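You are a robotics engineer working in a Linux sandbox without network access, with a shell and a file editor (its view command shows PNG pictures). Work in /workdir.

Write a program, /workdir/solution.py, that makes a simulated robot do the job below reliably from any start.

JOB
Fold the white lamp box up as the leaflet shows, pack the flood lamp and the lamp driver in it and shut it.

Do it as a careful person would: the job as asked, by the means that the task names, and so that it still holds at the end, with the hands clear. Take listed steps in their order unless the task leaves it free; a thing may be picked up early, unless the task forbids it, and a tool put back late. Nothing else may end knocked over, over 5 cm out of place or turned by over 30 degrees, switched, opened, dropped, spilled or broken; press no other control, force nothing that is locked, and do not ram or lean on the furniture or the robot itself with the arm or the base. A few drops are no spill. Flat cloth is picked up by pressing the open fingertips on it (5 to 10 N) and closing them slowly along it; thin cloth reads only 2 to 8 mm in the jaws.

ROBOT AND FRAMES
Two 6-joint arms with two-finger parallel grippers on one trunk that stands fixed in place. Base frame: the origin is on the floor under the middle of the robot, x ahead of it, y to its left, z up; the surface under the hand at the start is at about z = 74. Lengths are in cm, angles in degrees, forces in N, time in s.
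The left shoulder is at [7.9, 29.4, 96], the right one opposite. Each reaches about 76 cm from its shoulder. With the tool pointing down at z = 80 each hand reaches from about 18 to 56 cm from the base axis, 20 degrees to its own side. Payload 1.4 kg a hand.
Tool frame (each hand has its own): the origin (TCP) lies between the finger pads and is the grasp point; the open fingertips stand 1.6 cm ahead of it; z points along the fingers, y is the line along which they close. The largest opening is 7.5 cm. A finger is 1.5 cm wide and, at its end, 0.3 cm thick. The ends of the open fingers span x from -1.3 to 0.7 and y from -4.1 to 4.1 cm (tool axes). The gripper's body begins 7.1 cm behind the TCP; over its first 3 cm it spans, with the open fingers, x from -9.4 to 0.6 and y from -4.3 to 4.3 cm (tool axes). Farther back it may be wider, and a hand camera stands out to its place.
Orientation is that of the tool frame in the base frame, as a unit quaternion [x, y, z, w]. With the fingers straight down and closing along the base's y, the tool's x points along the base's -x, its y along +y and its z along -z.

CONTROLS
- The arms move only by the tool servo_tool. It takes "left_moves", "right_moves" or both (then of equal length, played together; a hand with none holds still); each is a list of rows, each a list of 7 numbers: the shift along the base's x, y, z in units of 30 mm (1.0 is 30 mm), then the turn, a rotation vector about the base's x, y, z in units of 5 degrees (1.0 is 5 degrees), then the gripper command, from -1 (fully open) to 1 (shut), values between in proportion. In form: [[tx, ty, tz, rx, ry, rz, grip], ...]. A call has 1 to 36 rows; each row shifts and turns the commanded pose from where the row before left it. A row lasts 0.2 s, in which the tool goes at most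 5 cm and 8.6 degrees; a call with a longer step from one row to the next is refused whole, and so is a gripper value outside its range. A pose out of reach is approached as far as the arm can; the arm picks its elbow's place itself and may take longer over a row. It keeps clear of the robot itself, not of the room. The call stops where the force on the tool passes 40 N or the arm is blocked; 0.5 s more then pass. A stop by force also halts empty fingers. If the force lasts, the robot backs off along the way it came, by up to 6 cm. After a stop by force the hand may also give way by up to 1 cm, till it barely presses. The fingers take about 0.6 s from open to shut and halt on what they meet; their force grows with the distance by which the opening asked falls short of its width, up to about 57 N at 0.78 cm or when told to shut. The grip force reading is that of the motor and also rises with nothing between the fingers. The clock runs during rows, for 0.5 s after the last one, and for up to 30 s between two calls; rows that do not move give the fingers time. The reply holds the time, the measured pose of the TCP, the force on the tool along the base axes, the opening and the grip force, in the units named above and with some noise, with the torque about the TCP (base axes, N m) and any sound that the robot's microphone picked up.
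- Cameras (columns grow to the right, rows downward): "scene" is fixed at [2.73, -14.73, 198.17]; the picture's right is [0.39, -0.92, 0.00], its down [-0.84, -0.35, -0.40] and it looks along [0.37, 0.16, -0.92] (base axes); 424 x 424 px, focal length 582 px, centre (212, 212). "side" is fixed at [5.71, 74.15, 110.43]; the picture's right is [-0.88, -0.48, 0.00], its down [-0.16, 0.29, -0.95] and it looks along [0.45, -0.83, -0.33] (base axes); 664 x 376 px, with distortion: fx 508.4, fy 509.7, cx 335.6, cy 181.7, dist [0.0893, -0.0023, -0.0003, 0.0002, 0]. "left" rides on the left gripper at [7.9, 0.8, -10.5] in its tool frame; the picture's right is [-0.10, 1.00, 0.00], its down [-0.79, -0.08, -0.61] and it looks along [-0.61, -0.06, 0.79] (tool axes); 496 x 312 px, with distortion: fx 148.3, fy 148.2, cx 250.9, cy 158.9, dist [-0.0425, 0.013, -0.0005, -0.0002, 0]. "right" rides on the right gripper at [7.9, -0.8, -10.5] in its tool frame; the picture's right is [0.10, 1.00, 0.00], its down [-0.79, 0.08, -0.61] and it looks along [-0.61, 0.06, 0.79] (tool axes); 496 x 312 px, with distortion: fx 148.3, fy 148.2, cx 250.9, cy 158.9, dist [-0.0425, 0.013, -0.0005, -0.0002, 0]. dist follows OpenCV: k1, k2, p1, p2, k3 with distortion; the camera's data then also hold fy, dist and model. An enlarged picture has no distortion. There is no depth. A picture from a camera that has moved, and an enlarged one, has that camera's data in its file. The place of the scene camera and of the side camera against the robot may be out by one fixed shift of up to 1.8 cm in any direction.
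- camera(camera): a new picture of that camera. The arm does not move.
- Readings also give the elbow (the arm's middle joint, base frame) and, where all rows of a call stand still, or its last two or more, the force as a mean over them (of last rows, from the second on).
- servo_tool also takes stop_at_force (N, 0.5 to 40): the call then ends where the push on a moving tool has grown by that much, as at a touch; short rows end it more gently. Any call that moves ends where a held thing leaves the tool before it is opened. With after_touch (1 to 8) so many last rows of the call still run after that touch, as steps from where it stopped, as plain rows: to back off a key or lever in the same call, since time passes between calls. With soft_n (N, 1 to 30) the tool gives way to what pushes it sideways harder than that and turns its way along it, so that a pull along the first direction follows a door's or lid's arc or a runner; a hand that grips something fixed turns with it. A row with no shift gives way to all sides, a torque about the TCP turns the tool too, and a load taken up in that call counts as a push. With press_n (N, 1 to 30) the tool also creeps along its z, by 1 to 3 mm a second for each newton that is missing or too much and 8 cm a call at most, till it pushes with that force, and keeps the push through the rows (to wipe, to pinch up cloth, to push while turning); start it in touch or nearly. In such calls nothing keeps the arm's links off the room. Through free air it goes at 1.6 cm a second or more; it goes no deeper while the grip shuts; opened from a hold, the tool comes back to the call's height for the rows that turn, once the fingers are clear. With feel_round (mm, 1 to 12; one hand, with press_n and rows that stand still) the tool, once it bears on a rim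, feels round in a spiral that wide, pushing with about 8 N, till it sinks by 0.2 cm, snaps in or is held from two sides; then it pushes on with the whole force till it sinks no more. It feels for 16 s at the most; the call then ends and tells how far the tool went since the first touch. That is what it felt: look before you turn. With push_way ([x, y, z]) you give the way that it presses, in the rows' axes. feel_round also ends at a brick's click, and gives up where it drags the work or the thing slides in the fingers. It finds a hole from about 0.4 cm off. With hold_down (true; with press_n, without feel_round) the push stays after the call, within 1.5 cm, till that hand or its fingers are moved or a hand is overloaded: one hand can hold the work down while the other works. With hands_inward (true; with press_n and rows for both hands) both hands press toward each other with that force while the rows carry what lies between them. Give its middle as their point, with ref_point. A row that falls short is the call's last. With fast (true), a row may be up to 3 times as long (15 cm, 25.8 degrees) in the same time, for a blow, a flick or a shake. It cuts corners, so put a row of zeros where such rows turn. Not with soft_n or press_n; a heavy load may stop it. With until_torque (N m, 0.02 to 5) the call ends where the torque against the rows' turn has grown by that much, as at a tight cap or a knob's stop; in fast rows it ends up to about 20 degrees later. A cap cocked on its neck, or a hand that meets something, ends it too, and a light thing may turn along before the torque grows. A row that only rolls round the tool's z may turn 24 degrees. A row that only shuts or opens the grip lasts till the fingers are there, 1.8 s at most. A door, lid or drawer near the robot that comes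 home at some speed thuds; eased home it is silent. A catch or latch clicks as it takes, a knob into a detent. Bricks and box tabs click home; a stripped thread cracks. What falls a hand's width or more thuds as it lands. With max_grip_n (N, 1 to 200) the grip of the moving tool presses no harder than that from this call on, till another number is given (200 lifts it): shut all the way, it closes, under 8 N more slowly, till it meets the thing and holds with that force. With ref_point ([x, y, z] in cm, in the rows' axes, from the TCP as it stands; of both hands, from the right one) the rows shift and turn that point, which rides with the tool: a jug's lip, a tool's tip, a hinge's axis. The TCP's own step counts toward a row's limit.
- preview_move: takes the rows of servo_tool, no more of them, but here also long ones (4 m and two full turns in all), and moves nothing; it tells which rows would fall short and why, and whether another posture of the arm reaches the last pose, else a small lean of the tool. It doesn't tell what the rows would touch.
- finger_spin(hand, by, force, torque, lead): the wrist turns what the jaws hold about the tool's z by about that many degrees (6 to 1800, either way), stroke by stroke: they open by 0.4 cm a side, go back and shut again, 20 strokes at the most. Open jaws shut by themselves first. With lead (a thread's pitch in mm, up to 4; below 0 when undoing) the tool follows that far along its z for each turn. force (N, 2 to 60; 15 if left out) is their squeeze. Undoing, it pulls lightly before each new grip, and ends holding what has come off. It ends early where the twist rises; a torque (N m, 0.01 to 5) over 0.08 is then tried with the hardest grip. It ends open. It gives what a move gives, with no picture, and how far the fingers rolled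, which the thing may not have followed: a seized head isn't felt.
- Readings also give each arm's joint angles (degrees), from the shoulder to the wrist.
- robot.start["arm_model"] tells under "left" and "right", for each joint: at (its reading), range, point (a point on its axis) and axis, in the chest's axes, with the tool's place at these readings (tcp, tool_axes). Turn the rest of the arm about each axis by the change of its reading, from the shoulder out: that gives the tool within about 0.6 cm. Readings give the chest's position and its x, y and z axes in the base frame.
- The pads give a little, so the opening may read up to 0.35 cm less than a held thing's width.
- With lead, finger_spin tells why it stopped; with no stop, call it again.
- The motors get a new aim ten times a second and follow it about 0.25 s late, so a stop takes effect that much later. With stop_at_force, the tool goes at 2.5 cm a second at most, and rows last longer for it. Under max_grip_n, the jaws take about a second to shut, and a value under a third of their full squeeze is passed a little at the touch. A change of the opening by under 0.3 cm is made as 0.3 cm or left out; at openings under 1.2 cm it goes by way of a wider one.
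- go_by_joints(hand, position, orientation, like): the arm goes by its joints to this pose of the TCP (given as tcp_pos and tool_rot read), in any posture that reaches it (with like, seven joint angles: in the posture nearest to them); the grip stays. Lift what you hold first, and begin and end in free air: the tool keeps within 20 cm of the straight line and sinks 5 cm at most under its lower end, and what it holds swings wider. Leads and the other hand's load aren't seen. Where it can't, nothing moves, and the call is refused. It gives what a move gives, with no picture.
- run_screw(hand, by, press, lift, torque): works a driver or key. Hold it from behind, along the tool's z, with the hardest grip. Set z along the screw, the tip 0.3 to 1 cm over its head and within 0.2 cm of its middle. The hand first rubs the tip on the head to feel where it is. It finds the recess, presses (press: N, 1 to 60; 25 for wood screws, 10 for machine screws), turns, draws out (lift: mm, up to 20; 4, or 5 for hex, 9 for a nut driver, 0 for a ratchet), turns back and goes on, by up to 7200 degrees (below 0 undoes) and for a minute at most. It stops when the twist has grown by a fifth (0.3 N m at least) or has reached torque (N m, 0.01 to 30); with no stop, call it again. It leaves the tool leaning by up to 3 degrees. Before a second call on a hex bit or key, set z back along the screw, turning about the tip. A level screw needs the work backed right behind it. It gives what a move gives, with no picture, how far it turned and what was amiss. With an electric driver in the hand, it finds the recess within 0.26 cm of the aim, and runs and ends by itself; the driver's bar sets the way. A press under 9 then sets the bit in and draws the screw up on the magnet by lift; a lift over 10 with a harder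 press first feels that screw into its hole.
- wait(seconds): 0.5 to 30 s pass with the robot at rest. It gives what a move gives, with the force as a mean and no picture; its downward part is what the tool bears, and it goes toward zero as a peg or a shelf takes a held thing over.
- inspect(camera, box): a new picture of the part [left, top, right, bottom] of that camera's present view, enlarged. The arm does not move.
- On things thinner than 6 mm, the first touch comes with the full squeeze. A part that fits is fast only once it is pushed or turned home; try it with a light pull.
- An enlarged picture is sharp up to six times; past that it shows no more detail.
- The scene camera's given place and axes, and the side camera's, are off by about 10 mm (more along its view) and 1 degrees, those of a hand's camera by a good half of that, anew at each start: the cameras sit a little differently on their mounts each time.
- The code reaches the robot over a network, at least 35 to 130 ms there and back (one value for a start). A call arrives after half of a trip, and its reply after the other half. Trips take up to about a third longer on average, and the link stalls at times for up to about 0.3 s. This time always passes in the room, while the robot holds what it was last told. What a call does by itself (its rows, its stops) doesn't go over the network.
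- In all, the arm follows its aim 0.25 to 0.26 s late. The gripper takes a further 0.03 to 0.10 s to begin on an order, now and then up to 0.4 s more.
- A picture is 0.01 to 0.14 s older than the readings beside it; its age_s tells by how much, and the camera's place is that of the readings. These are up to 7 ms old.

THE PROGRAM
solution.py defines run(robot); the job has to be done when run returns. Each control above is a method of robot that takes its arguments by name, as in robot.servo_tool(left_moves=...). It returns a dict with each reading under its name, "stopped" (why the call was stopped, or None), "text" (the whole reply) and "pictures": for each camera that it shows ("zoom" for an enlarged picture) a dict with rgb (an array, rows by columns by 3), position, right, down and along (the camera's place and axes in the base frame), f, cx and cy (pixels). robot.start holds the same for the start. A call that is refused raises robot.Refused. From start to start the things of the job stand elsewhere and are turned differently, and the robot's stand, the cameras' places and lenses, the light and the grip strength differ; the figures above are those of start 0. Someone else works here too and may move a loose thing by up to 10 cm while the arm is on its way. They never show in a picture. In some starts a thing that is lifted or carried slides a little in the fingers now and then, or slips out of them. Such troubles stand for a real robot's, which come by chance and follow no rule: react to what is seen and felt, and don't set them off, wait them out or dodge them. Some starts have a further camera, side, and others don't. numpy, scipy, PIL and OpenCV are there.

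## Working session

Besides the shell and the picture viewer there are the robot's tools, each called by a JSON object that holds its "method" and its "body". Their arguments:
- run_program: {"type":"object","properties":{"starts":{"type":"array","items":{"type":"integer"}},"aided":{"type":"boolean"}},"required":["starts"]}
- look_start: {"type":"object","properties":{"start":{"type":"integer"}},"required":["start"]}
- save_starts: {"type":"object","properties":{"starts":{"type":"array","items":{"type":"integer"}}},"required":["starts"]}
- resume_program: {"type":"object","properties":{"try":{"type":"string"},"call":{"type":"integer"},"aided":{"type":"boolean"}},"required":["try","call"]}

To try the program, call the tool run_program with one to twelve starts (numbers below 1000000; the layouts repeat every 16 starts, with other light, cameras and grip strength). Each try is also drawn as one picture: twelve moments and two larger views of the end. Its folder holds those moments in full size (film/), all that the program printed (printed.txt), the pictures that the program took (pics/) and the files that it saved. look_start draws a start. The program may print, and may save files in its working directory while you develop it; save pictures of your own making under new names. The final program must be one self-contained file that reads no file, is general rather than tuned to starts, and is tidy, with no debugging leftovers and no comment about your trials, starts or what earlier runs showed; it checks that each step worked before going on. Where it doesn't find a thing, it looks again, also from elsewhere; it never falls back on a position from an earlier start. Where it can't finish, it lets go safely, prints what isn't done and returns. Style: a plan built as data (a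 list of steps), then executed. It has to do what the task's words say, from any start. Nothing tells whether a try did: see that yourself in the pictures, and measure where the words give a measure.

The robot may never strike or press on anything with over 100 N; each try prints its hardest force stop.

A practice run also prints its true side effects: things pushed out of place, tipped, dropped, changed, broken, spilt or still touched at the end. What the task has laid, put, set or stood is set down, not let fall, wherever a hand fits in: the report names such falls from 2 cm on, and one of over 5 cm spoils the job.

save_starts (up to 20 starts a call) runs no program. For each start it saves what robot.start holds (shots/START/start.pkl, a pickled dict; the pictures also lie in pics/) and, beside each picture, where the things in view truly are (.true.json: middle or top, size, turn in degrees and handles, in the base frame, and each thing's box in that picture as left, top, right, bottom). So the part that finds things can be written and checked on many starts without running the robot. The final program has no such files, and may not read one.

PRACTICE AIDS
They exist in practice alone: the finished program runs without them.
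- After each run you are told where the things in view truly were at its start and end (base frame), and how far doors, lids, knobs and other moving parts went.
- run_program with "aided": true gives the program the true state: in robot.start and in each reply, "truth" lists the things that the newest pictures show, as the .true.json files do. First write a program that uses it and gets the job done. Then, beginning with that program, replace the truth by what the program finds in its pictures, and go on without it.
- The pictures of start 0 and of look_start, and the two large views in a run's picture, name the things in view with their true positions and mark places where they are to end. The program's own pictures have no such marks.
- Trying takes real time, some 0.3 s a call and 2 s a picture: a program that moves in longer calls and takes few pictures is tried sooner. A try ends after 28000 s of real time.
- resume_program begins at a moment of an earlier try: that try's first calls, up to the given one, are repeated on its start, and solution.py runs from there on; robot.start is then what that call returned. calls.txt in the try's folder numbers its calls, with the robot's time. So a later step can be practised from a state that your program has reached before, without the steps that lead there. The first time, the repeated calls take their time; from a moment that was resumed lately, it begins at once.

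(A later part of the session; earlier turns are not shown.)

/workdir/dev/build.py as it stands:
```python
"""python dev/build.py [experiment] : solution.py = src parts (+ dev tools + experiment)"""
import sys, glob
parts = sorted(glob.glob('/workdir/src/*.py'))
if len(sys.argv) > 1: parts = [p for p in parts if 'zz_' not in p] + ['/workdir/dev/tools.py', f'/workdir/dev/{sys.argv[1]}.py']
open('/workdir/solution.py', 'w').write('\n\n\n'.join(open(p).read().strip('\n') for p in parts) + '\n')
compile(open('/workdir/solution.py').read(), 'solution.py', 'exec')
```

```bash
cd /workdir && cat src/g_fold.py
```

```text
FINGER_HALF = 0.3


def between(first, last, spacing=15):
    return np.linspace(first, last, int(abs(last - first) / spacing) + 2)


def outside(angle, radius):
    """Where a fingertip touches the outside of a panel folded by this angle: across from its crease, and above."""
    return radius * cos(angle) + FINGER_HALF * sin(angle), radius * sin(angle) - FINGER_HALF * cos(angle)


def pin(job, side, way_in, other, turned=0):
    """A fingertip keeps the floor pressed on the table."""
    x, y, _, *posture = way_in[-1]
    job.steady(side, way_in, [(x, y, CARD, *posture, 0, (0, 0, -force)) for force in (0, 15)], other, turned=turned)


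def flick(job, side, frame, x, edge, radius, ahead=0):
    """A fingertip pushes against a flat panel's cut edge and carries it up by friction."""
    def pose(y, z, push=0, press=0):
        return x, y, z, 0, np.interp(z, (2, 4.5), (0, ahead)), np.interp(z, (3, 5), (-5, 5)), 0, (0, -push, -press)
    y = edge + FINGER_HALF
    job.go({side: [pose(y + 1, 2), pose(y + 1, 1)]}, frame)
    job.touch_down({side: frame.pose(side, *pose(y + 1, 0))})
    job.go({side: [pose(y + 1, 0.7), pose(y + 1, 0), pose(y + 1, 0, 0, 5), pose(y, 0, 10, 5)]}, frame, step=0.45)
    z = frame.from_base(job.arms[side].pose().tip)[2]
    way = [pose(y, z, 10, press) for press in (3.5, 2, 0.5, -1)]
    way += [pose(y + radius * (cos(angle) - 1), z + radius * sin(angle), push) for angle, push in ((10, 10), (20, 10), (30, 10), (45, 9), (62, 5))]
    job.go({side: way + [pose(y - 0.85 * radius, 0.8 * radius, 1)]}, frame, step=2)
    job.go({side: [pose(y - 0.5 * radius, 0.95 * radius), (x, y + 2, 5, 0, ahead / 2, 30)]}, frame)


def hoist(job, side, frame, x, ahead, crease, edge, angle):
    """Pinches the raised end of a row of panels, swings the row up about its first crease, drawn taut, and lets it back."""
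    def pose(at, pull, gap=0.0, beyond=0.0):
        radius = edge - crease - 1.8 + beyond
        return (x, crease + radius * cos(at), radius * sin(at), 0, ahead * min(at / 50, 1), np.interp(at, (10, 100), (45, 0)), gap,
                (0, pull * cos(at), pull * sin(at)))
    job.go({side: [(x, edge + 0.6, 5.1, 0, 0, 45, 4), (x, edge - 2.2, 2.3, 0, 0, 45, 4)]}, frame, step=2)
    job.go({side: [(x, edge - 2.2, 2.3, 0, 0, 45, gap) for gap in (3, 2, 1, 0, 0, 0)]}, frame, max_grip_n=200)
    job.go({side: [pose(at, 5) for at in between(20, angle, 10)] + [pose(angle, 5)] + [pose(at, 3) for at in between(angle, 55, 20)]}, frame, step=2.5)
    job.go({side: [pose(55, 0, 0, -1)] * 2 + [pose(55, 0, 3, -1)] * 3 + [pose(55, 0, 3, 4)]}, frame)


def crosswise(job):
    """The side on which the lid lies, and a frame with the left hand's +y or the right hand's -y toward its end of the blank."""
    side = LEFT if wrap(job.box.yaw) > 0 else RIGHT
    return side, job.box.moved(0, 0, -90 * side)


def wall_arc(x, first, last, force, leans):
    """A fingertip on the outside of the front or back wall takes it from one angle to another."""
    way = []
    for angle in between(first, last):
        across, z = outside(angle, 4.2)
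        slant = np.interp(angle, (0, 90, 120), (150, 60, 30))
        way.append((x, HALF_WIDTH + across, z, 0, 0, np.interp(angle, (40, 90, 130), leans), 0, (0, -force * sin(slant), -force * cos(slant))))
    return way


def pin_for_back(job):
    side = crosswise(job)[0]
    pin(job, -side, [(0, 8, 9, 0, 0, 25), (0, -1.5, 7, 0, 0, 32), (0, -1.5, 1, 0, 0, 32)], (0, 29, 9), -90 * side)


def flick_tuck(job):
    pin_for_back(job)
    flick(job, *crosswise(job), 0, 26.95, 5.6)
    job.see({'tuck': 36})


def lift_back(job):
    pin_for_back(job)
    hoist(job, *crosswise(job), 0, -20, HALF_WIDTH, 26.85, 106)
    job.see({'back': 43, 'tuck': 8})


def pin_for_front(job):
    side = crosswise(job)[0]
    way_in = [(0, 20, 23, 0, -15, 40), (0, 8, 22, 0, -20, 30), (0, 3, 13, 0, -10, 20), (0.5, 1.5, 6, 0, 0, 20), (0.5, 1.5, 1, 0, 0, 20)]
    pin(job, side, way_in, (2.5, 15, 9), -90 * side)


def flick_front(job):
    pin_for_front(job)
    side, frame = crosswise(job)
    flick(job, -side, frame, 2.5, 11.3, HEIGHT)
    job.see({'front': 35})


def fold_front_and_back(job):
    """Each wall is taken far beyond upright; lying on the floor, it serves to hold the box while the other is folded."""
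    pin_for_front(job)
    lid_side, frame = crosswise(job)
    side = -lid_side
    leans = (50, 35, 45)
    job.go({side: [(0, 14, 4, 0, 0, 45), (0, 12.7, 0.8, 0, 0, 50)] + wall_arc(0, 13, 90, 1, leans) + wall_arc(0, 100, 145, 4, leans)}, frame, step=2)
    across, z = outside(152, 4.2)
    job.go({side: [(0, HALF_WIDTH + across, z, 0, 0, out, 0, (0, 0, -force)) for out, force in ((45, 8), (58, 14))]}, frame, step=0.6)
    job.let_go()
    job.go({lid_side: [(0, 27, 14, 0, 0, 45), (0, 23, 5, 0, 0, 55), (0, 13, 3, 0, 0, 55)]}, frame)
    leans = (55, 42, 30)
    job.go({lid_side: wall_arc(0, 40, 90, 1, leans) + wall_arc(0, 100, 138, 4, leans)}, frame, step=1.5)
    job.go({side: [(0, HALF_WIDTH + across, z, 0, 0, 58)] + wall_arc(0, 140, 70, 0, (65, 65, 62)) + [(0, 14, 4, 0, 0, 60), (0, 22, 10, 0, 0, 30)]}, frame, step=2)
    job.go({lid_side: [(0, HALF_WIDTH + across, z, 0, 0, 30, 0, (0, -1, -force)) for force in (6, 15)]}, frame, step=0.6)
    job.arms.call('wait', seconds=10)
    job.go({lid_side: wall_arc(0, 150, 70, 0, leans) + [(0, 15, 5, 0, 0, 45), (0, 22, 12, 0, 0, 10)]}, frame, step=1.5)
    job.see({'front': 82, 'back': 88, **{name: -14 for name in CREASES if 'ear' in name}})


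WORK_PLACE = Frame(40, 0, 0)


def square(job):
    x, y, _ = WORK_PLACE.from_base(job.box.origin)
    return abs(wrap(job.box.yaw)) < 7 and (-3.5 if len(job.locked) == 2 else -2) < x < 1.5 and abs(y) < 3.5


def square_box(job):
    """The hand on the lid's side takes the front wall, and brings the box to the work place with the lid away from the robot.

    The hand goes a little beyond, as the box trails it.
    """
    job.let_go()
    side, start, goal = crosswise(job)[0], job.box, WORK_PLACE
    spin, wall = wrap(start.yaw), -HALF_WIDTH - 0.2 - 2 * cos(job.angles['front'])

    def pose(box, z, gap):
        return box.pose(side, wall, 2.8, z, -90, 0, 22, gap)
    over_lid = [(-4, 20, 25, 0, -25, 15), (-5, -2, 25, 0, -25, 0, 6)]
    way_in = over_lid if abs(spin) > 45 else [start.pose(side, -7, 16, 14, -45, -10, 22, 6)]
    job.go({side: way_in + [pose(start, 13, 6), pose(start, 8, 6)], -side: [job.stand_by(-side)]}, Frame(start.x, start.y))
    job.go({side: [pose(start, 4, gap) for gap in (6, 4, 2, 1, 0, 0)]}, step=1.5, max_grip_n=200)
    shift = goal.origin - start.origin
    shift, spin_by = shift * (1 + 0.7 / max(np.linalg.norm(shift), 1)), -spin - np.clip(0.25 * spin, -3.5, 3.5)
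    route = [Frame(*(start.origin + shift * share ** 2)[:2], spin + spin_by * share) for share in np.linspace(0, 1, 10)]
    job.go({side: [pose(box, 4, 0) for box in route] + [pose(route[-1], z, gap) for z, gap in ((4, 0), (4, 2), (4, 4), (4, 4), (9, 4))]}, step=2, swing=5)
    job.go({side: [(-6, 16, 13, -30, -10, 15)]}, goal)
    job.box = goal
    job.see()


EAR_POSTURES = {'back': ((25, 7, 47), (20, -12, 55), (25, -44, 40), (22, -48, 33)),
                'front': ((66, -20, 33), (65, -12, 32), (64, -5, 31), (62, 5, 30))}
EAR_OVERFOLD = {'back': 158, 'front': 148}
WALL_SIGN = {'back': 1, 'front': -1}
BY_FRONT_WALL, CLEAR_OF_WALLS = (-2.2, 3.4, 0, -22, 17), (-0.5, 3.9, -85, -14, 26)
BESIDE_BOX = (-3, 21.5, 14, 0, -25, 20)


def pin_floor(job, side, hold):
    """Comes down between the walls, along the fingers."""
    x, y, yaw, ahead, out = hold
    way_in = [(x + back * sin(ahead), y + across * sin(out) - 0.3 * (z > 1), z, yaw, ahead, out) for z, back, across in ((13, 5, 4), (5, 2, 0), (1, 0, 0))]
    pin(job, side, [BESIDE_BOX] + way_in, BESIDE_BOX)


def fold_ear(job, side, wall):
    """A fingertip takes an ear far round its upright crease, and lets it spring back."""
    pin_floor(job, -side, BY_FRONT_WALL)
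    name, sign = f'{NAME[side]} {wall} ear', WALL_SIGN[wall]

    def pose(angle, force=0.0, beyond=0.0, off=0.0):
        radius = np.interp(angle, (90, 150), (2.45, 3.2)) + beyond
        angles = {**job.angles, f'left {wall} ear': angle, wall: np.interp(angle, (90, 150), (job.angles[wall], min(job.angles[wall], 62)))}
        tip = on_panel(angles, f'left {wall} ear', (sign * (HALF_WIDTH + 1.8), EAR_HINGE + radius, -0.35 - off))
        low = max(1.9 - tip[2], 0) * (angle < 90)
        tip += vec(sign * cos(angles[wall]) / sin(angles[wall]), 0, 1) * low
        posture = [np.interp(angle, (0, 45, 90, 150), values) for values in zip(*EAR_POSTURES[wall])]
        return (*tip, *posture, 0, (-sign * force * cos(angle), -force * sin(angle), 0))
    start = min(job.angles[name], 90)
    entry = pose(start, 0, 4.5, 1.5)
    job.go({side: [(entry[0], max(entry[1], 16), 8, entry[3], min(entry[4], -3), entry[5]), entry, pose(start, off=1.2)]})
    last = EAR_OVERFOLD[wall]
    job.go({side: [pose(angle, np.interp(angle, (0, 150), (1, 2.5))) for angle in between(start, last)] + [pose(last, 2.5)] * 14}, step=1.2)
    job.go({side: [pose(angle) for angle in between(last - 8, 70, 20)] + [(pose(70)[0], 15, 6, *pose(70)[3:])]}, step=2)
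    job.see({name: 90})


def right_front(job, side):
    """Pushes the front wall upright, from outside, near its end."""
    pin_floor(job, -side, CLEAR_OF_WALLS)
    posture = (66, -25, 40)

    def pose(angle, y, force=0.0):
        across, z = outside(angle, 3.6)
        return -HALF_WIDTH - across - 0.3, y, z, *posture, 0, (force, 0, 0)
    start = job.angles['front'] - 22
    job.go({side: [(-9, 20, 10, *posture), pose(start, 13), pose(start, 6.8)]})
    job.go({side: [pose(angle, 6.8, 1.5) for angle in between(start, 95)] + [pose(95, 6.8, 1.5)] * 3}, step=1)
    job.go({side: [pose(60, 6.8), pose(60, 13), (-7, 20, 12, 30, -25, 30)]}, step=2.5)
    job.see({'front': 89})


def right_back(job, side):
    """Pushes the back wall upright, from outside, reaching in under the lid's wing."""
    pin_floor(job, -side, CLEAR_OF_WALLS)

    def pose(angle, y, force=0.0):
        across, z = outside(angle, 3.6)
        return HALF_WIDTH + across + 0.3, y, z + (y - 7) * 0.3, 0, 4, 67, 0, (-force, 0, 0)
    start = job.angles['back'] - 22
    job.go({side: [(3, 21, 11, 0, -15, 45), pose(start, 16), pose(start, 12), pose(start, 7)]})
    job.go({side: [pose(angle, 7, 1.5) for angle in between(start, 104)] + [pose(104, 7, 1.5)] * 8}, step=1)
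    job.go({side: [pose(66, 7), pose(66, 12), pose(66, 16), (3, 22, 10, 0, -10, 40)]}, step=2.5)
    job.see({'back': 91})


def jaws(job, side, stages, lean):
    """Poses of a hand that closes across a side wall. A stage: the upper fingertip's y and z, opening, outward lean and push."""
    def pose(y, z, gap, out, push=0, press=0):
        place = job.box.pose(side, -1.7, y + gap / 2 * cos(out), z - gap / 2 * sin(out), gap=gap, push=(0, -push, -press))
        return place._replace(axes=job.box.axes @ turn(-side * out) @ turn(y=-lean) @ DOWN)
    return {side: [pose(*stage) for stage in stages]}


def lean_for(job, side, hardest):
    """How far the hand leans away from the lid: as far as the robot's trunk allows in the hardest stage."""
    return next((lean for lean in (26, 23, 20, 17) if job.arms[side].allows(jaws(job, side, [hardest], lean)[side][0])), 14)


def side_angles(side, **angles):
    return {f'{NAME[side]} {part}': angle for part, angle in angles.items()}


def flick_side(job, side):
    """Lifts the inner wall's end off the table."""
    pin_floor(job, -side, CLEAR_OF_WALLS)
    flick(job, side, job.box, -2.5, 21.3, 6, -20)
    job.see(side_angles(side, inner=32))


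def lift_side(job, side):
    pin_floor(job, -side, CLEAR_OF_WALLS)
    hoist(job, side, job.box, -2, -24, HALF_LENGTH, 21.3, 92)
    job.see(side_angles(side, outer=43, inner=16))


def iron(job, side, way_in, push, press):
    """The shut fingers, lying across the upright side wall, press its narrow top flat."""
    pressing = (6.6, 6.1, 0, 65, push, press)
    lean = lean_for(job, side, pressing)
    for stages, step in way_in + [([(6.6, 6.4, 0, 65, push / 3, 3), pressing], 0.5)]:
        job.go(jaws(job, side, stages, lean), step=step)
    job.arms.call('wait', seconds=4)
    job.go(jaws(job, side, ((6.6, 6.1, 0, 65, 1, 2), (7.6, 7.6, 0, 65), (11, 9, 0, 65)), lean), step=1.5)


def crease_top(job, side):
    """Takes the row of side panels upright by the inner wall, and creases the top."""
    pin_floor(job, -side, CLEAR_OF_WALLS)
    arc = [(HALF_LENGTH + radius * cos(angle), radius * sin(angle), 0, 65) for angle, radius in ((45, 8.1), (60, 8.2), (75, 8.3), (90, 8.5))]
    iron(job, side, [([(22, 10, 0, 45), (20, 5.5, 0, 60), (15.5, 4.3, 0, 64)], 3.5), (arc + [(6.9, 8.2, 0, 65), (6.6, 7, 0, 65)], 1.2)], 6, 21)
    job.see(side_angles(side, outer=49, top=52, inner=40))


def note_lock(job, side):
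    if job.arms.clicks:
        job.locked.add(side)
        job.angles.update({name: 90.0 for name in ('front', 'back', f'{NAME[side]} front ear', f'{NAME[side]} back ear')})
    job.see(side_angles(side, outer=90, top=90, inner=90))


def roll_side(job, side):
    """The lower fingertip backs the outer wall while the upper one rolls the inner wall down over the ears.

    The fingers then pinch the rolled wall and push it down till its tab clicks into the floor's slot.
    """
    pin_floor(job, -side, CLEAR_OF_WALLS)
    job.arms.clicks = 0
    lean = lean_for(job, side, (8.35, 3, 0, 0, 0, 26))
    way = partial(jaws, job, side, lean=lean)
    job.go(way(((12, 9.5, 6, 62), (9, 8.4, 6, 62), (6.2, 7.4, 5.6, 60))), step=1.5, max_grip_n=200)
    job.go(way(((4.9, 7.4, 5.7, 47), (4.9, 6.5, 5, 42), (5, 5.3, 4.3, 34), (5.3, 4.2, 3.6, 22), (5.8, 3.3, 2.9, 12),
                (6.4, 2.8, 2.3, 4), (7.2, 2.8, 1.5, 0))), step=0.6, swing=4)
    job.go(way([(8, 3, 0.7, 0)] * 3))
    job.go(way([(8.35, 3, 0, 0)] * 4), max_grip_n=15)
    for force in (16, 21, 26):
        if not job.arms.clicks:
            job.go(way([(8.35, 3, 0, 0, 0, force)] * 2), step=0.4)
    job.arms.call('wait', seconds=2)
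    job.go(way([(8.35, 2.6, 0, 0, 0, 8), (6.85, 2.6, 3, 0, 0, 3), (6.85, 2.6, 3, 0), (6.85, 2.8, 3, 0)]), step=1.5, max_grip_n=200)
    job.go({side: [(-4.5, 8.35, 9, 0, -lean, 0, 3), BESIDE_BOX]}, step=2)
    note_lock(job, side)


def press_home(job, side):
    """Presses on the top of a wall that is rolled but has not clicked."""
    pin_floor(job, -side, CLEAR_OF_WALLS)
    job.arms.clicks = 0
    for force in (21, 28, 34):
        if not job.arms.clicks:
            iron(job, side, [([(12, 10, 0, 65), (6.6, 8, 0, 65)], 2)], 1, force)
    job.go({side: [BESIDE_BOX]})
    note_lock(job, side)
```

```bash
cd /workdir && cat src/h_shut.py; cat dev/rp.py; cat dev/tools.py
```

```text
LID_X, LID_HINGE = HALF_WIDTH, HEIGHT + 0.1
BESIDE_LID = (2, 21, 15, -80, 0, 55)
WING_OVERFOLD, TUCK_OVERFOLD = 165, 125
SHUT_Y = -1


def across_lid(stages):
    """Poses of a hand that reaches in from the side and closes across the upright lid.

    A stage: how far the front and the rear pad are before the lid, the fingertips' y and z, and their push toward the middle.
    """
    def pose(front, rear, y, z, push=0):
        return LID_X - (front + rear) / 2, y, z, -90, 0, 75, front - rear, (0, -push, 0)
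    return [pose(*stage) for stage in stages]


def hold_lid(job, side):
    """Pinches the lid across its flat wing."""
    job.steady(side, [BESIDE_LID] + across_lid([(2, -2, 16, 12), (2, -2, 6.2, 10)]), across_lid([(0, 0, 6.2, 10)] * 5), BESIDE_LID,
               across_lid([(1.5, -1.5, 6.2, 10)] * 3 + [(1.5, -1.5, 15.5, 11)]) + [BESIDE_LID])


def hold_front(job, side):
    """Pinches the front wall."""
    def pose(z, gap):
        return -HALF_WIDTH, 4 + (z - 4.5) * 0.5, z, -90, 0, 32, gap
    beside = (-5, 19, 15, -75, 0, 40, 3.5)
    job.steady(side, [beside, pose(9, 3.5), pose(4.5, 3.5)], [pose(4.5, 0)] * 5, BESIDE_LID, [pose(4.5, 3)] * 3 + [pose(10, 3), beside])


def fold_wing(job, side):
    """The front fingertip sweeps a wing round till it nearly lies on the lid, which the rear finger backs."""
    def stage(angle, push=0):
        radius = np.interp(angle, (135, 165), (3.4, 3.0))
        front = radius * sin(angle) + np.interp(angle, (0, 90, 180), (-0.6, 0, 0.2))
        rear = min(front, np.interp(angle, (135, 160), (-1.3, -0.2)))
        return front, rear, WING_HINGE + radius * cos(angle) + np.interp(angle, (0, 90, 180), (0, 0.45, 0)), 9.8, push * (angle > 80)
    other_flat = job.angles[f'{NAME[-side]} wing'] < 15
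    (hold_lid if other_flat else hold_front)(job, -side)
    job.go({side: [BESIDE_LID] + across_lid([(-2.5, -2.5, 15.5, 10.5)])}, step=2.5, max_grip_n=200)
    job.go({side: across_lid([(-2.5, -2.5, 11.2, 9.8)])}, step=1)
    job.go({side: across_lid([stage(angle, 2) for angle in between(0, WING_OVERFOLD)] + [stage(WING_OVERFOLD, 2)] * 8)}, step=0.8)
    job.go({side: across_lid([stage(angle) for angle in between(WING_OVERFOLD, 70)] + [(3.2, -1.2, 16, 12)]) + [BESIDE_LID]}, step=1.5)
    job.go({side: [BESIDE_BOX]})
    job.see({f'{NAME[side]} wing': 86})


def way_of(angle):
    """The direction of a panel that is turned this far from upright toward the front."""
    return vec(-sin(angle), 0, cos(angle))


def on_lid(lid, y, posture, force=0.0, radius=7.5, off=0.0):
    """A fingertip on the outside of the lid."""
    normal = way_of(lid - 90)
    return (*(vec(LID_X, y, LID_HINGE) + radius * way_of(lid) + (0.45 + off) * normal), *posture, 0, -force * normal)


def on_tuck(lid, tuck, y, posture, force=0.0, radius=4.0, off=0.0):
    """A fingertip on the outside of the tuck flap."""
    normal = way_of(lid + tuck - 90)
    tip = vec(LID_X, y, LID_HINGE) + LID_DEPTH * way_of(lid) + radius * way_of(lid + tuck) + (0.45 + off) * normal
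    return (*tip, *posture, 0, -force * normal)


def lid_angle(job):
    return job.angles['lid'] + job.angles['back'] - 90


def fold_tuck(job):
    """A fingertip sweeps the tuck flap forward and down."""
    (hold_lid if job.angles['right wing'] < 15 else hold_front)(job, RIGHT)
    lid, start, posture = lid_angle(job), max(job.angles['tuck'] - 15, -3), (0, -5, 55)
    job.go({LEFT: [(6, 18, 20, *posture), on_tuck(lid, start, 9, posture, off=2), on_tuck(lid, start, 2, posture, off=1.5)]})
    way = [on_tuck(lid, angle, 2, posture, 2) for angle in between(start, TUCK_OVERFOLD)]
    job.go({LEFT: way + way[-1:] * 3}, step=1.0)
    job.go({LEFT: [on_tuck(lid, angle, 2, posture) for angle in between(TUCK_OVERFOLD, 50)] + [(0, 17, 22, *posture)]}, step=2)
    job.see({'tuck': 65})


def shut_lid(job):
    """The left fingertip steers the tuck flap in behind the front wall; the right one follows the lid and presses it down.

    The two stay in one line, so that they do not turn the box.
    """
    job.let_go()
    job.see()
    lid, tuck = lid_angle(job), job.angles['tuck']
    steering, pressing = (-70, -25, 35), (0, 0, 50)
    steer, follow = partial(on_tuck, y=SHUT_Y, posture=steering, radius=3.7), partial(on_lid, y=-SHUT_Y, posture=pressing)
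    lids = between(np.clip(lid + 15, 18, 58), 60, 8)
    job.go({LEFT: [(-2, 16, 22, *steering), steer(lid, tuck, off=1.5)], RIGHT: [(7, 17, 17, *pressing), follow(lid, off=2)]})
    job.go({LEFT: [steer(lid + share * 4, tuck + share * (90 - tuck), force=share) for share in (0, 0.5, 1)]
            + [steer(min(lid + 8, 58), 105, force=1.3), steer(lids[0] - 3, 116, force=1.3)]}, step=0.6)
    job.go({RIGHT: [follow(lids[0] - 8)]}, step=1.0)
    job.go({LEFT: [steer(angle, 116, force=1.3) for angle in lids], RIGHT: [follow(angle, force=1.2) for angle in (*lids, 66, 72)]}, step=0.7)
    job.go({LEFT: [(x, SHUT_Y, z, *steering) for x, z in ((-5, 8), (-8, 9))]}, step=0.8)
    job.go({LEFT: [(-6, 18, 14, *steering)]})
    job.go({RIGHT: [follow(angle, force=force) for angle, force in ((82, 2), (90, 3), (92, 6))]}, step=0.6)
    job.arms.call('wait', seconds=4)
    job.go({RIGHT: [follow(90), follow(90, off=3), (-2, 18, 14, *pressing)]}, step=1.5)
    job.go({side: [job.stand_by(side)] for side in NAME})
    job.see({'lid': 91, 'tuck': 88})
"""python dev/rp.py FIRST LAST [case ...] : the plan in the replica"""
exec(open('/workdir/dev/h.py').read())
import mujoco, traceback
L, R = 1, -1
def put_items(g):
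    b = g.true()[0]
    for n in SIZE:
        g.r.d.joint(n).qpos[:] = [*(b.to_base([*PACKED_AT[n], .25 + SIZE[n][2] / 2]) / 100), cos(b.yaw / 2), 0, 0, sin(b.yaw / 2)]; g.packed.add(n)
def make(P, first, v=0, side=1):
    if first < 9: return Rig(v, yaw=88 * side, x=35, y=-4 * side, **{**FAR, **P})
    A = {'front': 87, 'back': 89, 'tuck': 4, 'left front ear': -12, 'left back ear': -17, 'right front ear': -12, 'right back ear': -16}
    return Rig(v, yaw=1, x=WX + float(os.environ.get('DX', 0)), y=0, angles=A, **{**FAR, **P})
def drive(g, first, last, out):
    for k, step in list(enumerate(make_plan()))[first:last]:
        if 'pack' in step.title: put_items(g); continue
        def action(job, step=step):
            if g.v: print('DO', k, step.title)
            out.append(str(k)); step.action(job)
        try: carry_out(g, step._replace(action=action, needs=tuple(n._replace(action=lambda job, n=n: (out.append('(' + n.title[:14] + ')'), n.action(job))) for n in step.needs)))
        except Trouble as t: out.append(f'FAILED {step.title} {t}'); return False
    return True
def trial(a):
    P, first, last, side = a; g = make(P, first, side=side); out = []; drive(g, first, last, out)
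    return ' '.join(out) + f' | {g.r.d.time:.0f}s ' + g.state() + ' ' + str([t for t in g.limits if 'LIM' in t][:1])
if __name__ == '__main__':
    first, last = int(sys.argv[1]), int(sys.argv[2]); cases = [int(c) for c in sys.argv[3:]] or range(len(VAR2))
    for c, r in zip(cases, many(trial, [(VAR2[c], first, last, 1 if c % 2 == 0 else -1) for c in cases])): print(c, r)
import os, pickle, re, time
np.set_printoptions(precision=1, suppress=True, linewidth=220)
START = int(re.findall(r'start(\d+)', os.getcwd())[-1]) if 'start' in os.getcwd() else 0
def short(n): return ''.join(w[0] for w in n.split()) if ' ' in n else n
TRUE = {'front wall': 'front', 'back wall': 'back', 'lid': 'lid', 'tuck flap': 'tuck'}
for _n in NAME.values(): TRUE.update({f'{_n} {a}': f'{_n} {b}' for a, b in (('front ear',) * 2, ('back ear',) * 2, ('lid wing', 'wing'), ('outer wall', 'outer'), ('wall top', 'top'), ('inner wall', 'inner'))})
class Spy:
    """passes calls on, keeps the truth and a log"""
    def __init__(s, robot):
        s.r, s.start, s.Refused, s.T, s.log, s.n = robot, robot.start, robot.Refused, {}, open('log.txt', 'w'), 0; s.note(robot.start); s.clock = 0
    def note(s, r):
        t = r.get('truth') or []
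        for x in (t['things'] if isinstance(t, dict) else t): s.T[x['name']] = x
        s.clock = r.get('clock', getattr(s, 'clock', 0))
    def __getattr__(s, name):
        def call(**k):
            r = getattr(s.r, name)(**k); s.note(r); s.n += 1
            odd = [l for l in r['text'].split('\n') if l and not l.startswith(('left_', 'right_', 'chest', 'clock', 'stops so far', 'truth')) and 'joints allow' not in l]
            if name in ('servo_tool', 'wait') and (odd or r['stopped']): s.say('  TEXT', (' | '.join(odd) or r['stopped'])[:230])
            return r
        return call
    def say(s, *a): print(f'{s.n}:{s.clock:.0f}s', *a, file=s.log, flush=True)
    def box(s):
        b = s.T.get('white lamp box'); return b and Frame(*b['centre'][:2], wrap(b['yaw'] + 90))
    def angles(s): return {v: s.T['white lamp box ' + k]['now'] for k, v in TRUE.items() if 'white lamp box ' + k in s.T}
    def state(s):
        b = s.box(); return '' if not b else f"box {b.x:.1f} {b.y:.1f} {b.yaw:.0f} t{s.T['white lamp box']['tilt']} " + ' '.join(f'{short(k)}={v:.0f}' for k, v in s.angles().items() if abs(v) > .9)
def tab(robot, name='right'):
    a = robot.angles(); o, t, i = (a[f'{name} {k}'] for k in ('outer', 'top', 'inner')); d = lambda a: vec(cos(a), sin(a))
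    p = vec(8.584, .1) + 6.183 * d(o) + .492 * d(o + t) + 6.237 * d(o + t + i); robot.say(f'   tab {p[0]:.2f} {p[1]:.2f}', o, t, i)
def fr(f): return 'None' if f is None else f'({f.x:.1f},{f.y:.1f},{f.yaw:.1f})'
def watch(job):
    """log every move"""
    move = job.arms.move
    def logged(ways, **k):
        ok = move(ways, **k); F = job.box or BASE
        with open('joints.pkl', 'ab') as f:
            for s in ways: a = job.arms[s]; pickle.dump((job.robot.n, s, a.wanted, a.lead, a.joints, a.aim.push, a.force, ok, a.gap), f)
        job.robot.say(' ', *[f"{NAME[s][0]}{F.from_base(job.arms[s].pose().tip)}e{job.arms[s].pose().tip - job.arms[s].aim.tip}F{job.arms[s].force.round().astype(int)}" for s in ways], job.robot.state()); return ok
    job.arms.move = logged
def keep(view, tag, job):
    d = {k: v for k, v in vars(view).items() if k in ('place', 'axes', 'focal', 'centre', 'lens', 'side', 'joints')}
    pickle.dump(dict(view=d, rgb=view.rgb.astype(np.uint8), clear=view.clear.astype(np.uint8), truth=dict(job.robot.T), box=job.box and (job.box.x, job.box.y, job.box.yaw), angles=dict(getattr(job, 'angles', {})), step=getattr(job.robot, 'step', 0) if 'step' in vars(job.robot) else -1, arms={s: (a.joints, a.errors, a.gap) for s, a in job.arms.items()}, gauge=(job.gauge.x, job.gauge.y, job.gauge.yaw) if hasattr(job, 'gauge') else None), open(f'v_{job.robot.n:03d}_{tag}.pkl', 'wb'))
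def prepare(robot):
    robot = Spy(robot); job = Job(robot); watch(job); job.survey(); say = robot.say
    say('blank', fr(job.box), 'true', fr(robot.box()), 'edge', job.table.edge, len(job.eyes.sightings), {short(n): (fr(i.frame), robot.T.get(n, {}).get('centre')) for n, i in job.items.items()})
    goal = job.blank_goal(); say('goal', fr(goal)); job.park(goal); say('parked', [robot.T.get(n, {}).get('centre') for n in SIZE])
    job.place_blank(goal); say('blank', fr(job.box), 'true', fr(robot.box()), len(job.eyes.sightings)); checkpoint(job, 'placed'); return robot, job

class _P(pickle.Pickler):
    def persistent_id(s, o):
        if isinstance(o, Spy): return 'robot'
        if isinstance(o, type) and globals().get(o.__name__) is o and o.__module__ == __name__: return o.__name__
        if isinstance(o, View) or type(o).__name__ == 'function' and o.__name__ == 'logged': return 'none'
def checkpoint(job, tag=''):
    with open(f'cp_{job.robot.n}.pkl', 'wb') as f:
        reading, job.arms.reading = job.arms.reading, None; _P(f).dump((job, job.robot.n, job.robot.T)); job.arms.reading = reading
    job.robot.say('CP', tag, job.robot.state())
def restore(robot, path):
    robot = Spy(robot)
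    class U(pickle.Unpickler):
        def persistent_load(s, k): return robot if k == 'robot' else None if k == 'none' else globals()[k]
    job, robot.n, T = U(open('/workdir/runs/' + path + '.pkl', 'rb')).load(); robot.T = {**T, **robot.T}; vars(job.arms).pop('move', None); watch(job); return robot, job
PICS = False
def true_see(job, *a, **k):
    """stands in for the tracker"""
    r = job.robot
    job.box, job.angles = r.box() or job.box, {**getattr(job, 'angles', {}), **r.angles()}
    if PICS:
        for side in NAME: keep(job.eyes.look(side), NAME[side], job)
    r.say('SEE', r.state())
Job.true_see = true_see
def snap(job, tag='', cam='scene', size=130):
    v = View(job.robot.start['pictures'][cam] if cam in job.robot.start['pictures'] else job.robot.camera(camera=cam)['pictures'][cam]); c = v.project(job.box.to_base([0, 0, 4])); h, w = v.light.shape
    x, y = int(np.clip(c[0] - size, 0, w - 2 * size)), int(np.clip(c[1] - size * .75, 0, h - size * 1.5))
    n = job.robot.n; im = job.robot.r.inspect(camera=cam, box=[x, y, x + 2 * size, y + int(size * 1.5)])['pictures']['zoom']['rgb']; job.robot.n += 1
    cv2.imwrite(f's_{n:03d}_{tag}.png', np.asarray(im)[..., ::-1])
class slow:
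    """with slow(job): every pose is a call of its own"""
    def __init__(s, job, cam=None, size=130): s.job, s.cam, s.size = job, cam, size
    def __enter__(s):
        s.move = move = s.job.arms.move
        def each(ways, **k):
            for n in range(max(map(len, ways.values()))):
                ok = move({side: [w[min(n, len(w) - 1)]] for side, w in ways.items()}, **k)
                if s.cam: snap(s.job, '', s.cam, s.size)
            return ok
        s.job.arms.move = each
    def __exit__(s, *a): s.job.arms.move = s.move
```

```bash
cd /workdir && export OMP_NUM_THREADS=1 && python dev/build.py e32 && timeout 560 python dev/rp.py 9 33 0 1 2>&1 | tail -20
```

```text
0 9 10 11 12 13 14 15 16 17 18 22 23 24 25 29 30 (set the box sq) 31 32 (fold the left ) (fold the left ) (fold the left ) 32 (set the box sq) 32 FAILED shut the lid could not shut the lid | 484s 41.3 2.1 12 t0 front=88 back=65 lid=32 tuck=65 lfe=101 lbe=79 lo=40 lt=49 li=65 lw=64 rfe=99 rbe=86 ro=52 rt=50 ri=64 rw=104 LR ['LIMIT left [  -4.   56.   74.   77.   15. -117.] wrist [49. 33. 93.] cam [49. 32. 79.]']
1 9 10 11 12 13 14 15 16 17 18 22 23 24 25 29 (set the box sq) 30 31 32 | 333s 39.7 0.4 1 t0 front=83 back=91 lid=91 tuck=88 lfe=90 lbe=90 lo=90 lt=81 li=98 lw=95 rfe=90 rbe=89 ro=90 rt=84 ri=95 rw=95 LR ['LIMIT right [   1.   60.   63.   88.   16. -121.] wrist [ 51. -29.  94.] cam [ 51. -29.  81.]']
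```

```bash
cd /workdir && export OMP_NUM_THREADS=1 && cat dev/h.py | head -80; (timeout 1200 python dev/rp.py 9 33 2 3 4 5 > /tmp/rp_out.txt 2>&1 &)
```

```text
"""harness for the replica: exec the src parts, with truth-based seeing"""
import sys, time, os, glob, copy; sys.path.insert(0, '/workdir/dev')
import rep
from rep import Robot
for p in sorted(glob.glob('/workdir/src/*.py')): exec(compile(open(p).read(), p, 'exec'))
np.set_printoptions(precision=1, suppress=True, linewidth=220)
def short(n): return ''.join(w[0] for w in n.split()) if ' ' in n else n
TRUE = {'front wall': 'front', 'back wall': 'back', 'lid': 'lid', 'tuck flap': 'tuck'}
for _n in NAME.values(): TRUE.update({f'{_n} {a}': f'{_n} {b}' for a, b in (('front ear',) * 2, ('back ear',) * 2, ('lid wing', 'wing'), ('outer wall', 'outer'), ('wall top', 'top'), ('inner wall', 'inner'))})
UNTRUE = {v: k for k, v in TRUE.items()}
class Blind:
    def felt(s, *a): pass
WX = 40.3
class Rig(Job):
    def __init__(s, v=1, yaw=0, angles={}, noise=0, snap=0, **kw):
        s.robot = s.r = Robot(yaw=yaw - 90, angles={UNTRUE[k]: a for k, a in angles.items()}, **kw); s.arms = Arms(s.r); s.v, s.noise, s.snap = v, noise, snap; s.items = {}; s.hold = None; s.locked = set(); s.packed = set(); s.rng = np.random.default_rng(kw.get('seed', 0) + 50); s.see(); s.limits = []; s.eyes = Blind()
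    def true(s):
        b = rep.truth(s.r.reply())['box']; return Frame(*b['centre'][:2], wrap(b['yaw'] + 90)), {TRUE[k]: a for k, a in s.r.angles().items()}, b['tilt']
    def see(s, *a, **k):
        s.box, s.angles, _ = s.true(); s.box = s.box.moved(*s.rng.normal(size=3) * s.noise * vec(1, 1, 3))
    def state(s):
        b, a, t = s.true(); return f'{b.x:.1f} {b.y:.1f} {b.yaw:.0f} t{t} ' + ' '.join(f'{short(k)}={v:.0f}' for k, v in a.items() if abs(v) > 1.5) + ' ' + ''.join(h[0].upper() for h in s.r.locked)
    def go(s, ways, frame=None, **k):
        s.r.hits = {}; ok = Job.go(s, ways, frame, **k); t = s.arms.reading['text']
        if t: s.limits.append(t)
        if s.snap: s.r.snap(str(len(s.r.frames)))
        if s.v: print(f"{len(s.r.frames) - 1}|{s.r.d.time:.0f}s", *[f"{NAME[side][0]}{s.box.from_base(s.arms[side].pose().tip)}F{s.arms[side].force.round().astype(int)}" for side in ways], s.state(), t,
              sorted({'-'.join(short(x) if x in rep.PAN else x.split('.')[0].replace('left ', 'L').replace('right ', 'R').replace('finger', 'f') for x in k) for k in s.r.hits}) if s.v > 1 else '')
        return ok
VAR = [dict(), dict(mu=1., kb=1.35), dict(my=.5, kb=1.), dict(mu=.4, my=.25), dict(fric=1.4, err=1, seed=1, noise=.25), dict(fric=.7, err=1, seed=2, noise=.25, mu=1.), dict(err=1, seed=3, imp=5, noise=.25, mut=.7), dict(err=1, seed=4, noise=.25, mu=.8)]
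def many(trial, cases):
    from multiprocessing import Pool
    with Pool(2) as p: return p.map(trial, cases, 1)
FAR = {'flood lamp': (30, 42, 0), 'lamp driver': (30, -42, 0)}
class slow:
    def __init__(s, job): s.job = job
    def __enter__(s):
        go = s.job.go
        def each(ways, frame=None, **k):
            for n in range(max(map(len, ways.values()))): ok = go({side: [w[min(n, len(w) - 1)]] for side, w in ways.items()}, frame, **k)
            return ok
        s.job.go = each
    def __exit__(s, *a): del s.job.go
VAR2 = VAR + [dict(muf=.6, my=.45), dict(muf=.7, mu=.5, err=1, seed=5, noise=.3)]
```

{"method": "run_program", "body": {"starts": [80,83,84,86,87,88,89,90,92,85,81,94], "aided": true}}

```text
start 80: the program ran to its end; ended at 613 s after 301 calls; force stops 0; side effects: none; picture: runs/052_start80/film.png
truly, at the start (base frame, cm): white lamp box middle [44.1, 5.0, 74.1], turned -27.0 degrees; flood lamp middle [42.2, 34.8, 75.2], turned 115.0 degrees; white lamp box inside top [44.3, 5.4, 74.2], turned -27.0 degrees; lamp driver middle [49.5, -24.1, 74.9], turned 42.0 degrees; white lamp box left front ear middle [31.1, 2.6, 74.1], turned to -0.0 degrees (shut 90.0, open 0.0); white lamp box front wall middle [40.4, -2.3, 74.1], turned to 0.0 degrees (shut 90.0, open 0.0); white lamp box left outer wall middle [33.7, 10.3, 74.1], turned to -0.0 degrees (shut 90.0, open 0.0); white lamp box left wall top middle [30.7, 11.8, 74.1], turned to -0.0 degrees (shut 90.0, open 0.0); white lamp box left inner wall middle [27.8, 13.2, 74.1], turned to -0.0 degrees (shut 90.0, open 0.0); red lead middle [32.9, 66.9, 74.3]; white lamp box right front ear middle [50.0, -6.9, 74.1], turned to -0.0 degrees (shut 90.0, open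 0.0); white lamp box left back ear middle [38.3, 16.9, 74.1], turned to 0.0 degrees (shut 90.0, open 0.0); red plug middle [42.2, 64.6, 74.6], turned -90.0 degrees; white lamp box back wall middle [47.8, 12.4, 74.1], turned to -0.0 degrees (shut 90.0, open 0.0); white lamp box right outer wall middle [54.6, -0.2, 74.1], turned to -0.0 degrees (shut 90.0, open 0.0); red plug middle [42.2, 69.3, 74.6], turned -90.0 degrees
truly, at the end (base frame, cm): white lamp box middle [39.5, 1.0, 74.1], turned -93.0 degrees; flood lamp middle [39.0, 3.6, 75.4], turned 178.0 degrees; white lamp box inside top [39.9, 1.0, 74.2], turned -93.0 degrees; lamp driver middle [38.8, -2.5, 75.1], turned -2.0 degrees; white lamp box left wall top middle [39.9, 9.4, 80.3], turned to 88.9 degrees (shut 90.0, open 0.0); white lamp box left front ear middle [37.0, 9.5, 77.1], turned to 89.5 degrees (shut 90.0, open 0.0); white lamp box right wall top middle [39.1, -7.3, 80.3], turned to 93.7 degrees (shut 90.0, open 0.0); white lamp box left outer wall middle [39.9, 9.6, 77.2], turned to 89.6 degrees (shut 90.0, open 0.0); white lamp box left lid wing middle [39.9, 8.8, 77.8], turned to 89.1 degrees (shut 90.0, open 0.0); white lamp box left inner wall middle [39.9, 9.1, 77.3], turned to 90.4 degrees (shut 90.0, open 0.0); white lamp box right front ear middle [36.2, -7.2, 77.1], turned to 89.5 degrees (shut 90.0, open 0.0); white lamp box right outer wall middle [39.1, -7.6, 77.2], turned to 89.6 degrees (shut 90.0, open 0.0); white lamp box left back ear middle [42.7, 9.3, 77.0], turned to 89.5 degrees (shut 90.0, open 0.0); white lamp box right lid wing middle [39.2, -6.8, 77.8], turned to 89.1 degrees (shut 90.0, open 0.0); white lamp box right inner wall middle [39.1, -7.1, 77.2], turned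 to 85.6 degrees (shut 90.0, open 0.0); white lamp box right back ear middle [41.9, -7.5, 77.0], turned to 89.5 degrees (shut 90.0, open 0.0)
truly, parts that move: white lamp box left front ear turns from 90 (shut) to 0 (open) degrees: -0 at the start, -41.7 to 172 on the way, 89.5 at the end; white lamp box front wall turns from 90 (shut) to 0 (open) degrees: 0 at the start, 0 to 156.6 on the way, 89.2 at the end; white lamp box left outer wall turns from 90 (shut) to 0 (open) degrees: -0 at the start, -0 to 90.4 on the way, 89.6 at the end; white lamp box left wall top turns from 90 (shut) to 0 (open) degrees: -0 at the start, -0.1 to 102.5 on the way, 88.9 at the end; white lamp box left inner wall turns from 90 (shut) to 0 (open) degrees: -0 at the start, -0 to 106.9 on the way, 90.4 at the end; white lamp box right front ear turns from 90 (shut) to 0 (open) degrees: -0 at the start, -41.7 to 170.3 on the way, 89.5 at the end; white lamp box left back ear turns from 90 (shut) to 0 (open) degrees: 0 at the start, -27.5 to 163.4 on the way, 89.5 at the end; white lamp box back wall turns from 90 (shut) to 0 (open) degrees: -0 at the start, -0 to 152.8 on the way, 91.2 at the end

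start 83: the program ran to its end; ended at 650 s after 329 calls; force stops 0; side effects: none; picture: runs/052_start83/film.png
truly, at the start (base frame, cm): white lamp box middle [31.5, 3.3, 74.1], turned -66.0 degrees; flood lamp middle [40.8, 31.5, 75.2], turned 168.0 degrees; white lamp box inside top [31.8, 3.5, 74.2], turned -66.0 degrees; lamp driver middle [44.3, -39.6, 74.9], turned -80.0 degrees; white lamp box left back ear middle [34.4, 16.3, 74.1], turned to 0.0 degrees (shut 90.0, open 0.0); white lamp box right front ear middle [28.5, -9.6, 74.1], turned to -0.0 degrees (shut 90.0, open 0.0); white lamp box right outer wall middle [36.3, -7.3, 74.1], turned to -0.0 degrees (shut 90.0, open 0.0); white lamp box right wall top middle [37.6, -10.4, 74.1], turned to -0.0 degrees (shut 90.0, open 0.0); white lamp box left lid wing middle [42.2, 19.2, 74.1], turned to 0.0 degrees (shut 90.0, open 0.0); white lamp box right inner wall middle [39.0, -13.3, 74.1], turned to -0.0 degrees (shut 90.0, open 0.0); white lamp box left outer wall middle [26.7, 14.0, 74.1], turned to -0.0 degrees (shut 90.0, open 0.0); white lamp box left wall top middle [25.3, 17.0, 74.1], turned to -0.0 degrees (shut 90.0, open 0.0); white lamp box back wall middle [39.0, 6.7, 74.1], turned to -0.0 degrees (shut 90.0, open 0.0); white lamp box left inner wall middle [24.0, 20.0, 74.1], turned to -0.0 degrees (shut 90.0, open 0.0); white lamp box lid middle [46.3, 10.0, 74.1], turned to -0.0 degrees (shut 90.0, open 0.0); white lamp box front wall middle [24.0, 0.0, 74.1], turned to 0.0 degrees (shut 90.0, open 0.0)
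truly, at the end (base frame, cm): white lamp box middle [38.6, 0.5, 74.1], turned -89.0 degrees; flood lamp middle [37.9, 2.4, 75.4], turned 178.0 degrees; white lamp box inside top [39.0, 0.5, 74.2], turned -89.0 degrees; lamp driver middle [38.5, -3.8, 75.1], turned 2.0 degrees; white lamp box left wall top middle [38.4, 8.9, 80.3], turned to 90.4 degrees (shut 90.0, open 0.0); white lamp box right wall top middle [38.8, -7.9, 80.3], turned to 89.0 degrees (shut 90.0, open 0.0); white lamp box right front ear middle [35.9, -7.9, 77.1], turned to 89.4 degrees (shut 90.0, open 0.0); white lamp box left outer wall middle [38.4, 9.1, 77.2], turned to 89.6 degrees (shut 90.0, open 0.0); white lamp box right outer wall middle [38.8, -8.1, 77.2], turned to 89.6 degrees (shut 90.0, open 0.0); white lamp box left lid wing middle [38.5, 8.3, 77.8], turned to 89.8 degrees (shut 90.0, open 0.0); white lamp box left inner wall middle [38.4, 8.6, 77.3], turned to 88.9 degrees (shut 90.0, open 0.0); white lamp box right lid wing middle [38.8, -7.3, 77.8], turned to 89.1 degrees (shut 90.0, open 0.0); white lamp box right inner wall middle [38.8, -7.6, 77.3], turned to 90.3 degrees (shut 90.0, open 0.0); white lamp box left back ear middle [41.2, 8.9, 77.0], turned to 89.5 degrees (shut 90.0, open 0.0); white lamp box right back ear middle [41.6, -7.8, 77.0], turned to 89.5 degrees (shut 90.0, open 0.0); white lamp box lid middle [38.6, 0.5, 80.1], turned to 91.4 degrees (shut 90.0, open 0.0)
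truly, parts that move: white lamp box left back ear turns from 90 (shut) to 0 (open) degrees: 0 at the start, -29.7 to 170.1 on the way, 89.5 at the end; white lamp box right front ear turns from 90 (shut) to 0 (open) degrees: -0 at the start, -22.1 to 161.2 on the way, 89.4 at the end; white lamp box right outer wall turns from 90 (shut) to 0 (open) degrees: -0 at the start, -0.2 to 90.4 on the way, 89.6 at the end; white lamp box right wall top turns from 90 (shut) to 0 (open) degrees: -0 at the start, -0 to 99.9 on the way, 89 at the end; white lamp box left lid wing turns from 90 (shut) to 0 (open) degrees: 0 at the start, 0 to 164.1 on the way, 89.8 at the end; white lamp box right inner wall turns from 90 (shut) to 0 (open) degrees: -0 at the start, -0 to 106.3 on the way, 90.3 at the end; white lamp box left outer wall turns from 90 (shut) to 0 (open) degrees: -0 at the start, -0 to 90.4 on the way, 89.6 at the end; white lamp box left wall top turns from 90 (shut) to 0 (open) degrees: -0 at the start, -0.3 to 102 on the way, 90.4 at the end

start 84: the program ran to its end; ended at 635 s after 309 calls; force stops 0; side effects: none; picture: runs/052_start84/film.png
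truly, at the start (base frame, cm): white lamp box middle [48.8, -4.7, 74.1], turned 88.0 degrees; flood lamp middle [42.3, 21.8, 75.2], turned -126.0 degrees; white lamp box inside top [48.4, -4.7, 74.2], turned 88.0 degrees; lamp driver middle [29.7, -39.1, 74.9], turned -69.0 degrees; white lamp box right lid wing middle [32.9, 6.0, 74.1], turned to 0.0 degrees (shut 90.0, open 0.0); white lamp box tuck flap middle [24.8, -3.7, 74.1], turned to -0.0 degrees (shut 90.0, open 0.0); white lamp box lid middle [32.5, -4.1, 74.1], turned to -0.0 degrees (shut 90.0, open 0.0); white lamp box left lid wing middle [32.0, -14.1, 74.1], turned to 0.0 degrees (shut 90.0, open 0.0); white lamp box right back ear middle [41.2, 6.2, 74.1], turned to 0.0 degrees (shut 90.0, open 0.0); white lamp box back wall middle [40.6, -4.4, 74.1], turned to -0.0 degrees (shut 90.0, open 0.0); white lamp box left back ear middle [40.3, -15.0, 74.1], turned to 0.0 degrees (shut 90.0, open 0.0); white lamp box right outer wall middle [49.3, 6.9, 74.1], turned to -0.0 degrees (shut 90.0, open 0.0); white lamp box right wall top middle [49.5, 10.3, 74.1], turned to -0.0 degrees (shut 90.0, open 0.0); white lamp box left outer wall middle [48.3, -16.4, 74.1], turned to -0.0 degrees (shut 90.0, open 0.0); white lamp box left wall top middle [48.2, -19.8, 74.1], turned to -0.0 degrees (shut 90.0, open 0.0); white lamp box right inner wall middle [49.6, 13.5, 74.1], turned to -0.0 degrees (shut 90.0, open 0.0)
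truly, at the end (base frame, cm): white lamp box middle [40.3, 1.1, 74.1], turned -88.0 degrees; flood lamp middle [39.9, 3.1, 75.4], turned -91.0 degrees; white lamp box inside top [40.7, 1.1, 74.2], turned -88.0 degrees; lamp driver middle [40.3, -2.7, 75.1], turned 2.0 degrees; white lamp box left wall top middle [40.0, 9.4, 80.3], turned to 93.9 degrees (shut 90.0, open 0.0); white lamp box left front ear middle [37.1, 9.3, 77.1], turned to 89.5 degrees (shut 90.0, open 0.0); white lamp box left outer wall middle [40.0, 9.7, 77.2], turned to 89.6 degrees (shut 90.0, open 0.0); white lamp box right wall top middle [40.5, -7.3, 80.3], turned to 91.8 degrees (shut 90.0, open 0.0); white lamp box left lid wing middle [40.1, 8.8, 77.8], turned to 89.9 degrees (shut 90.0, open 0.0); white lamp box left inner wall middle [40.1, 9.1, 77.2], turned to 85.4 degrees (shut 90.0, open 0.0); white lamp box right front ear middle [37.6, -7.4, 77.1], turned to 89.5 degrees (shut 90.0, open 0.0); white lamp box left back ear middle [42.9, 9.5, 77.0], turned to 89.5 degrees (shut 90.0, open 0.0); white lamp box right outer wall middle [40.5, -7.5, 77.2], turned to 89.6 degrees (shut 90.0, open 0.0); white lamp box right lid wing middle [40.5, -6.7, 77.8], turned to 89.1 degrees (shut 90.0, open 0.0); white lamp box right inner wall middle [40.5, -7.0, 77.3], turned to 87.5 degrees (shut 90.0, open 0.0); white lamp box right back ear middle [43.3, -7.2, 77.0], turned to 89.5 degrees (shut 90.0, open 0.0)
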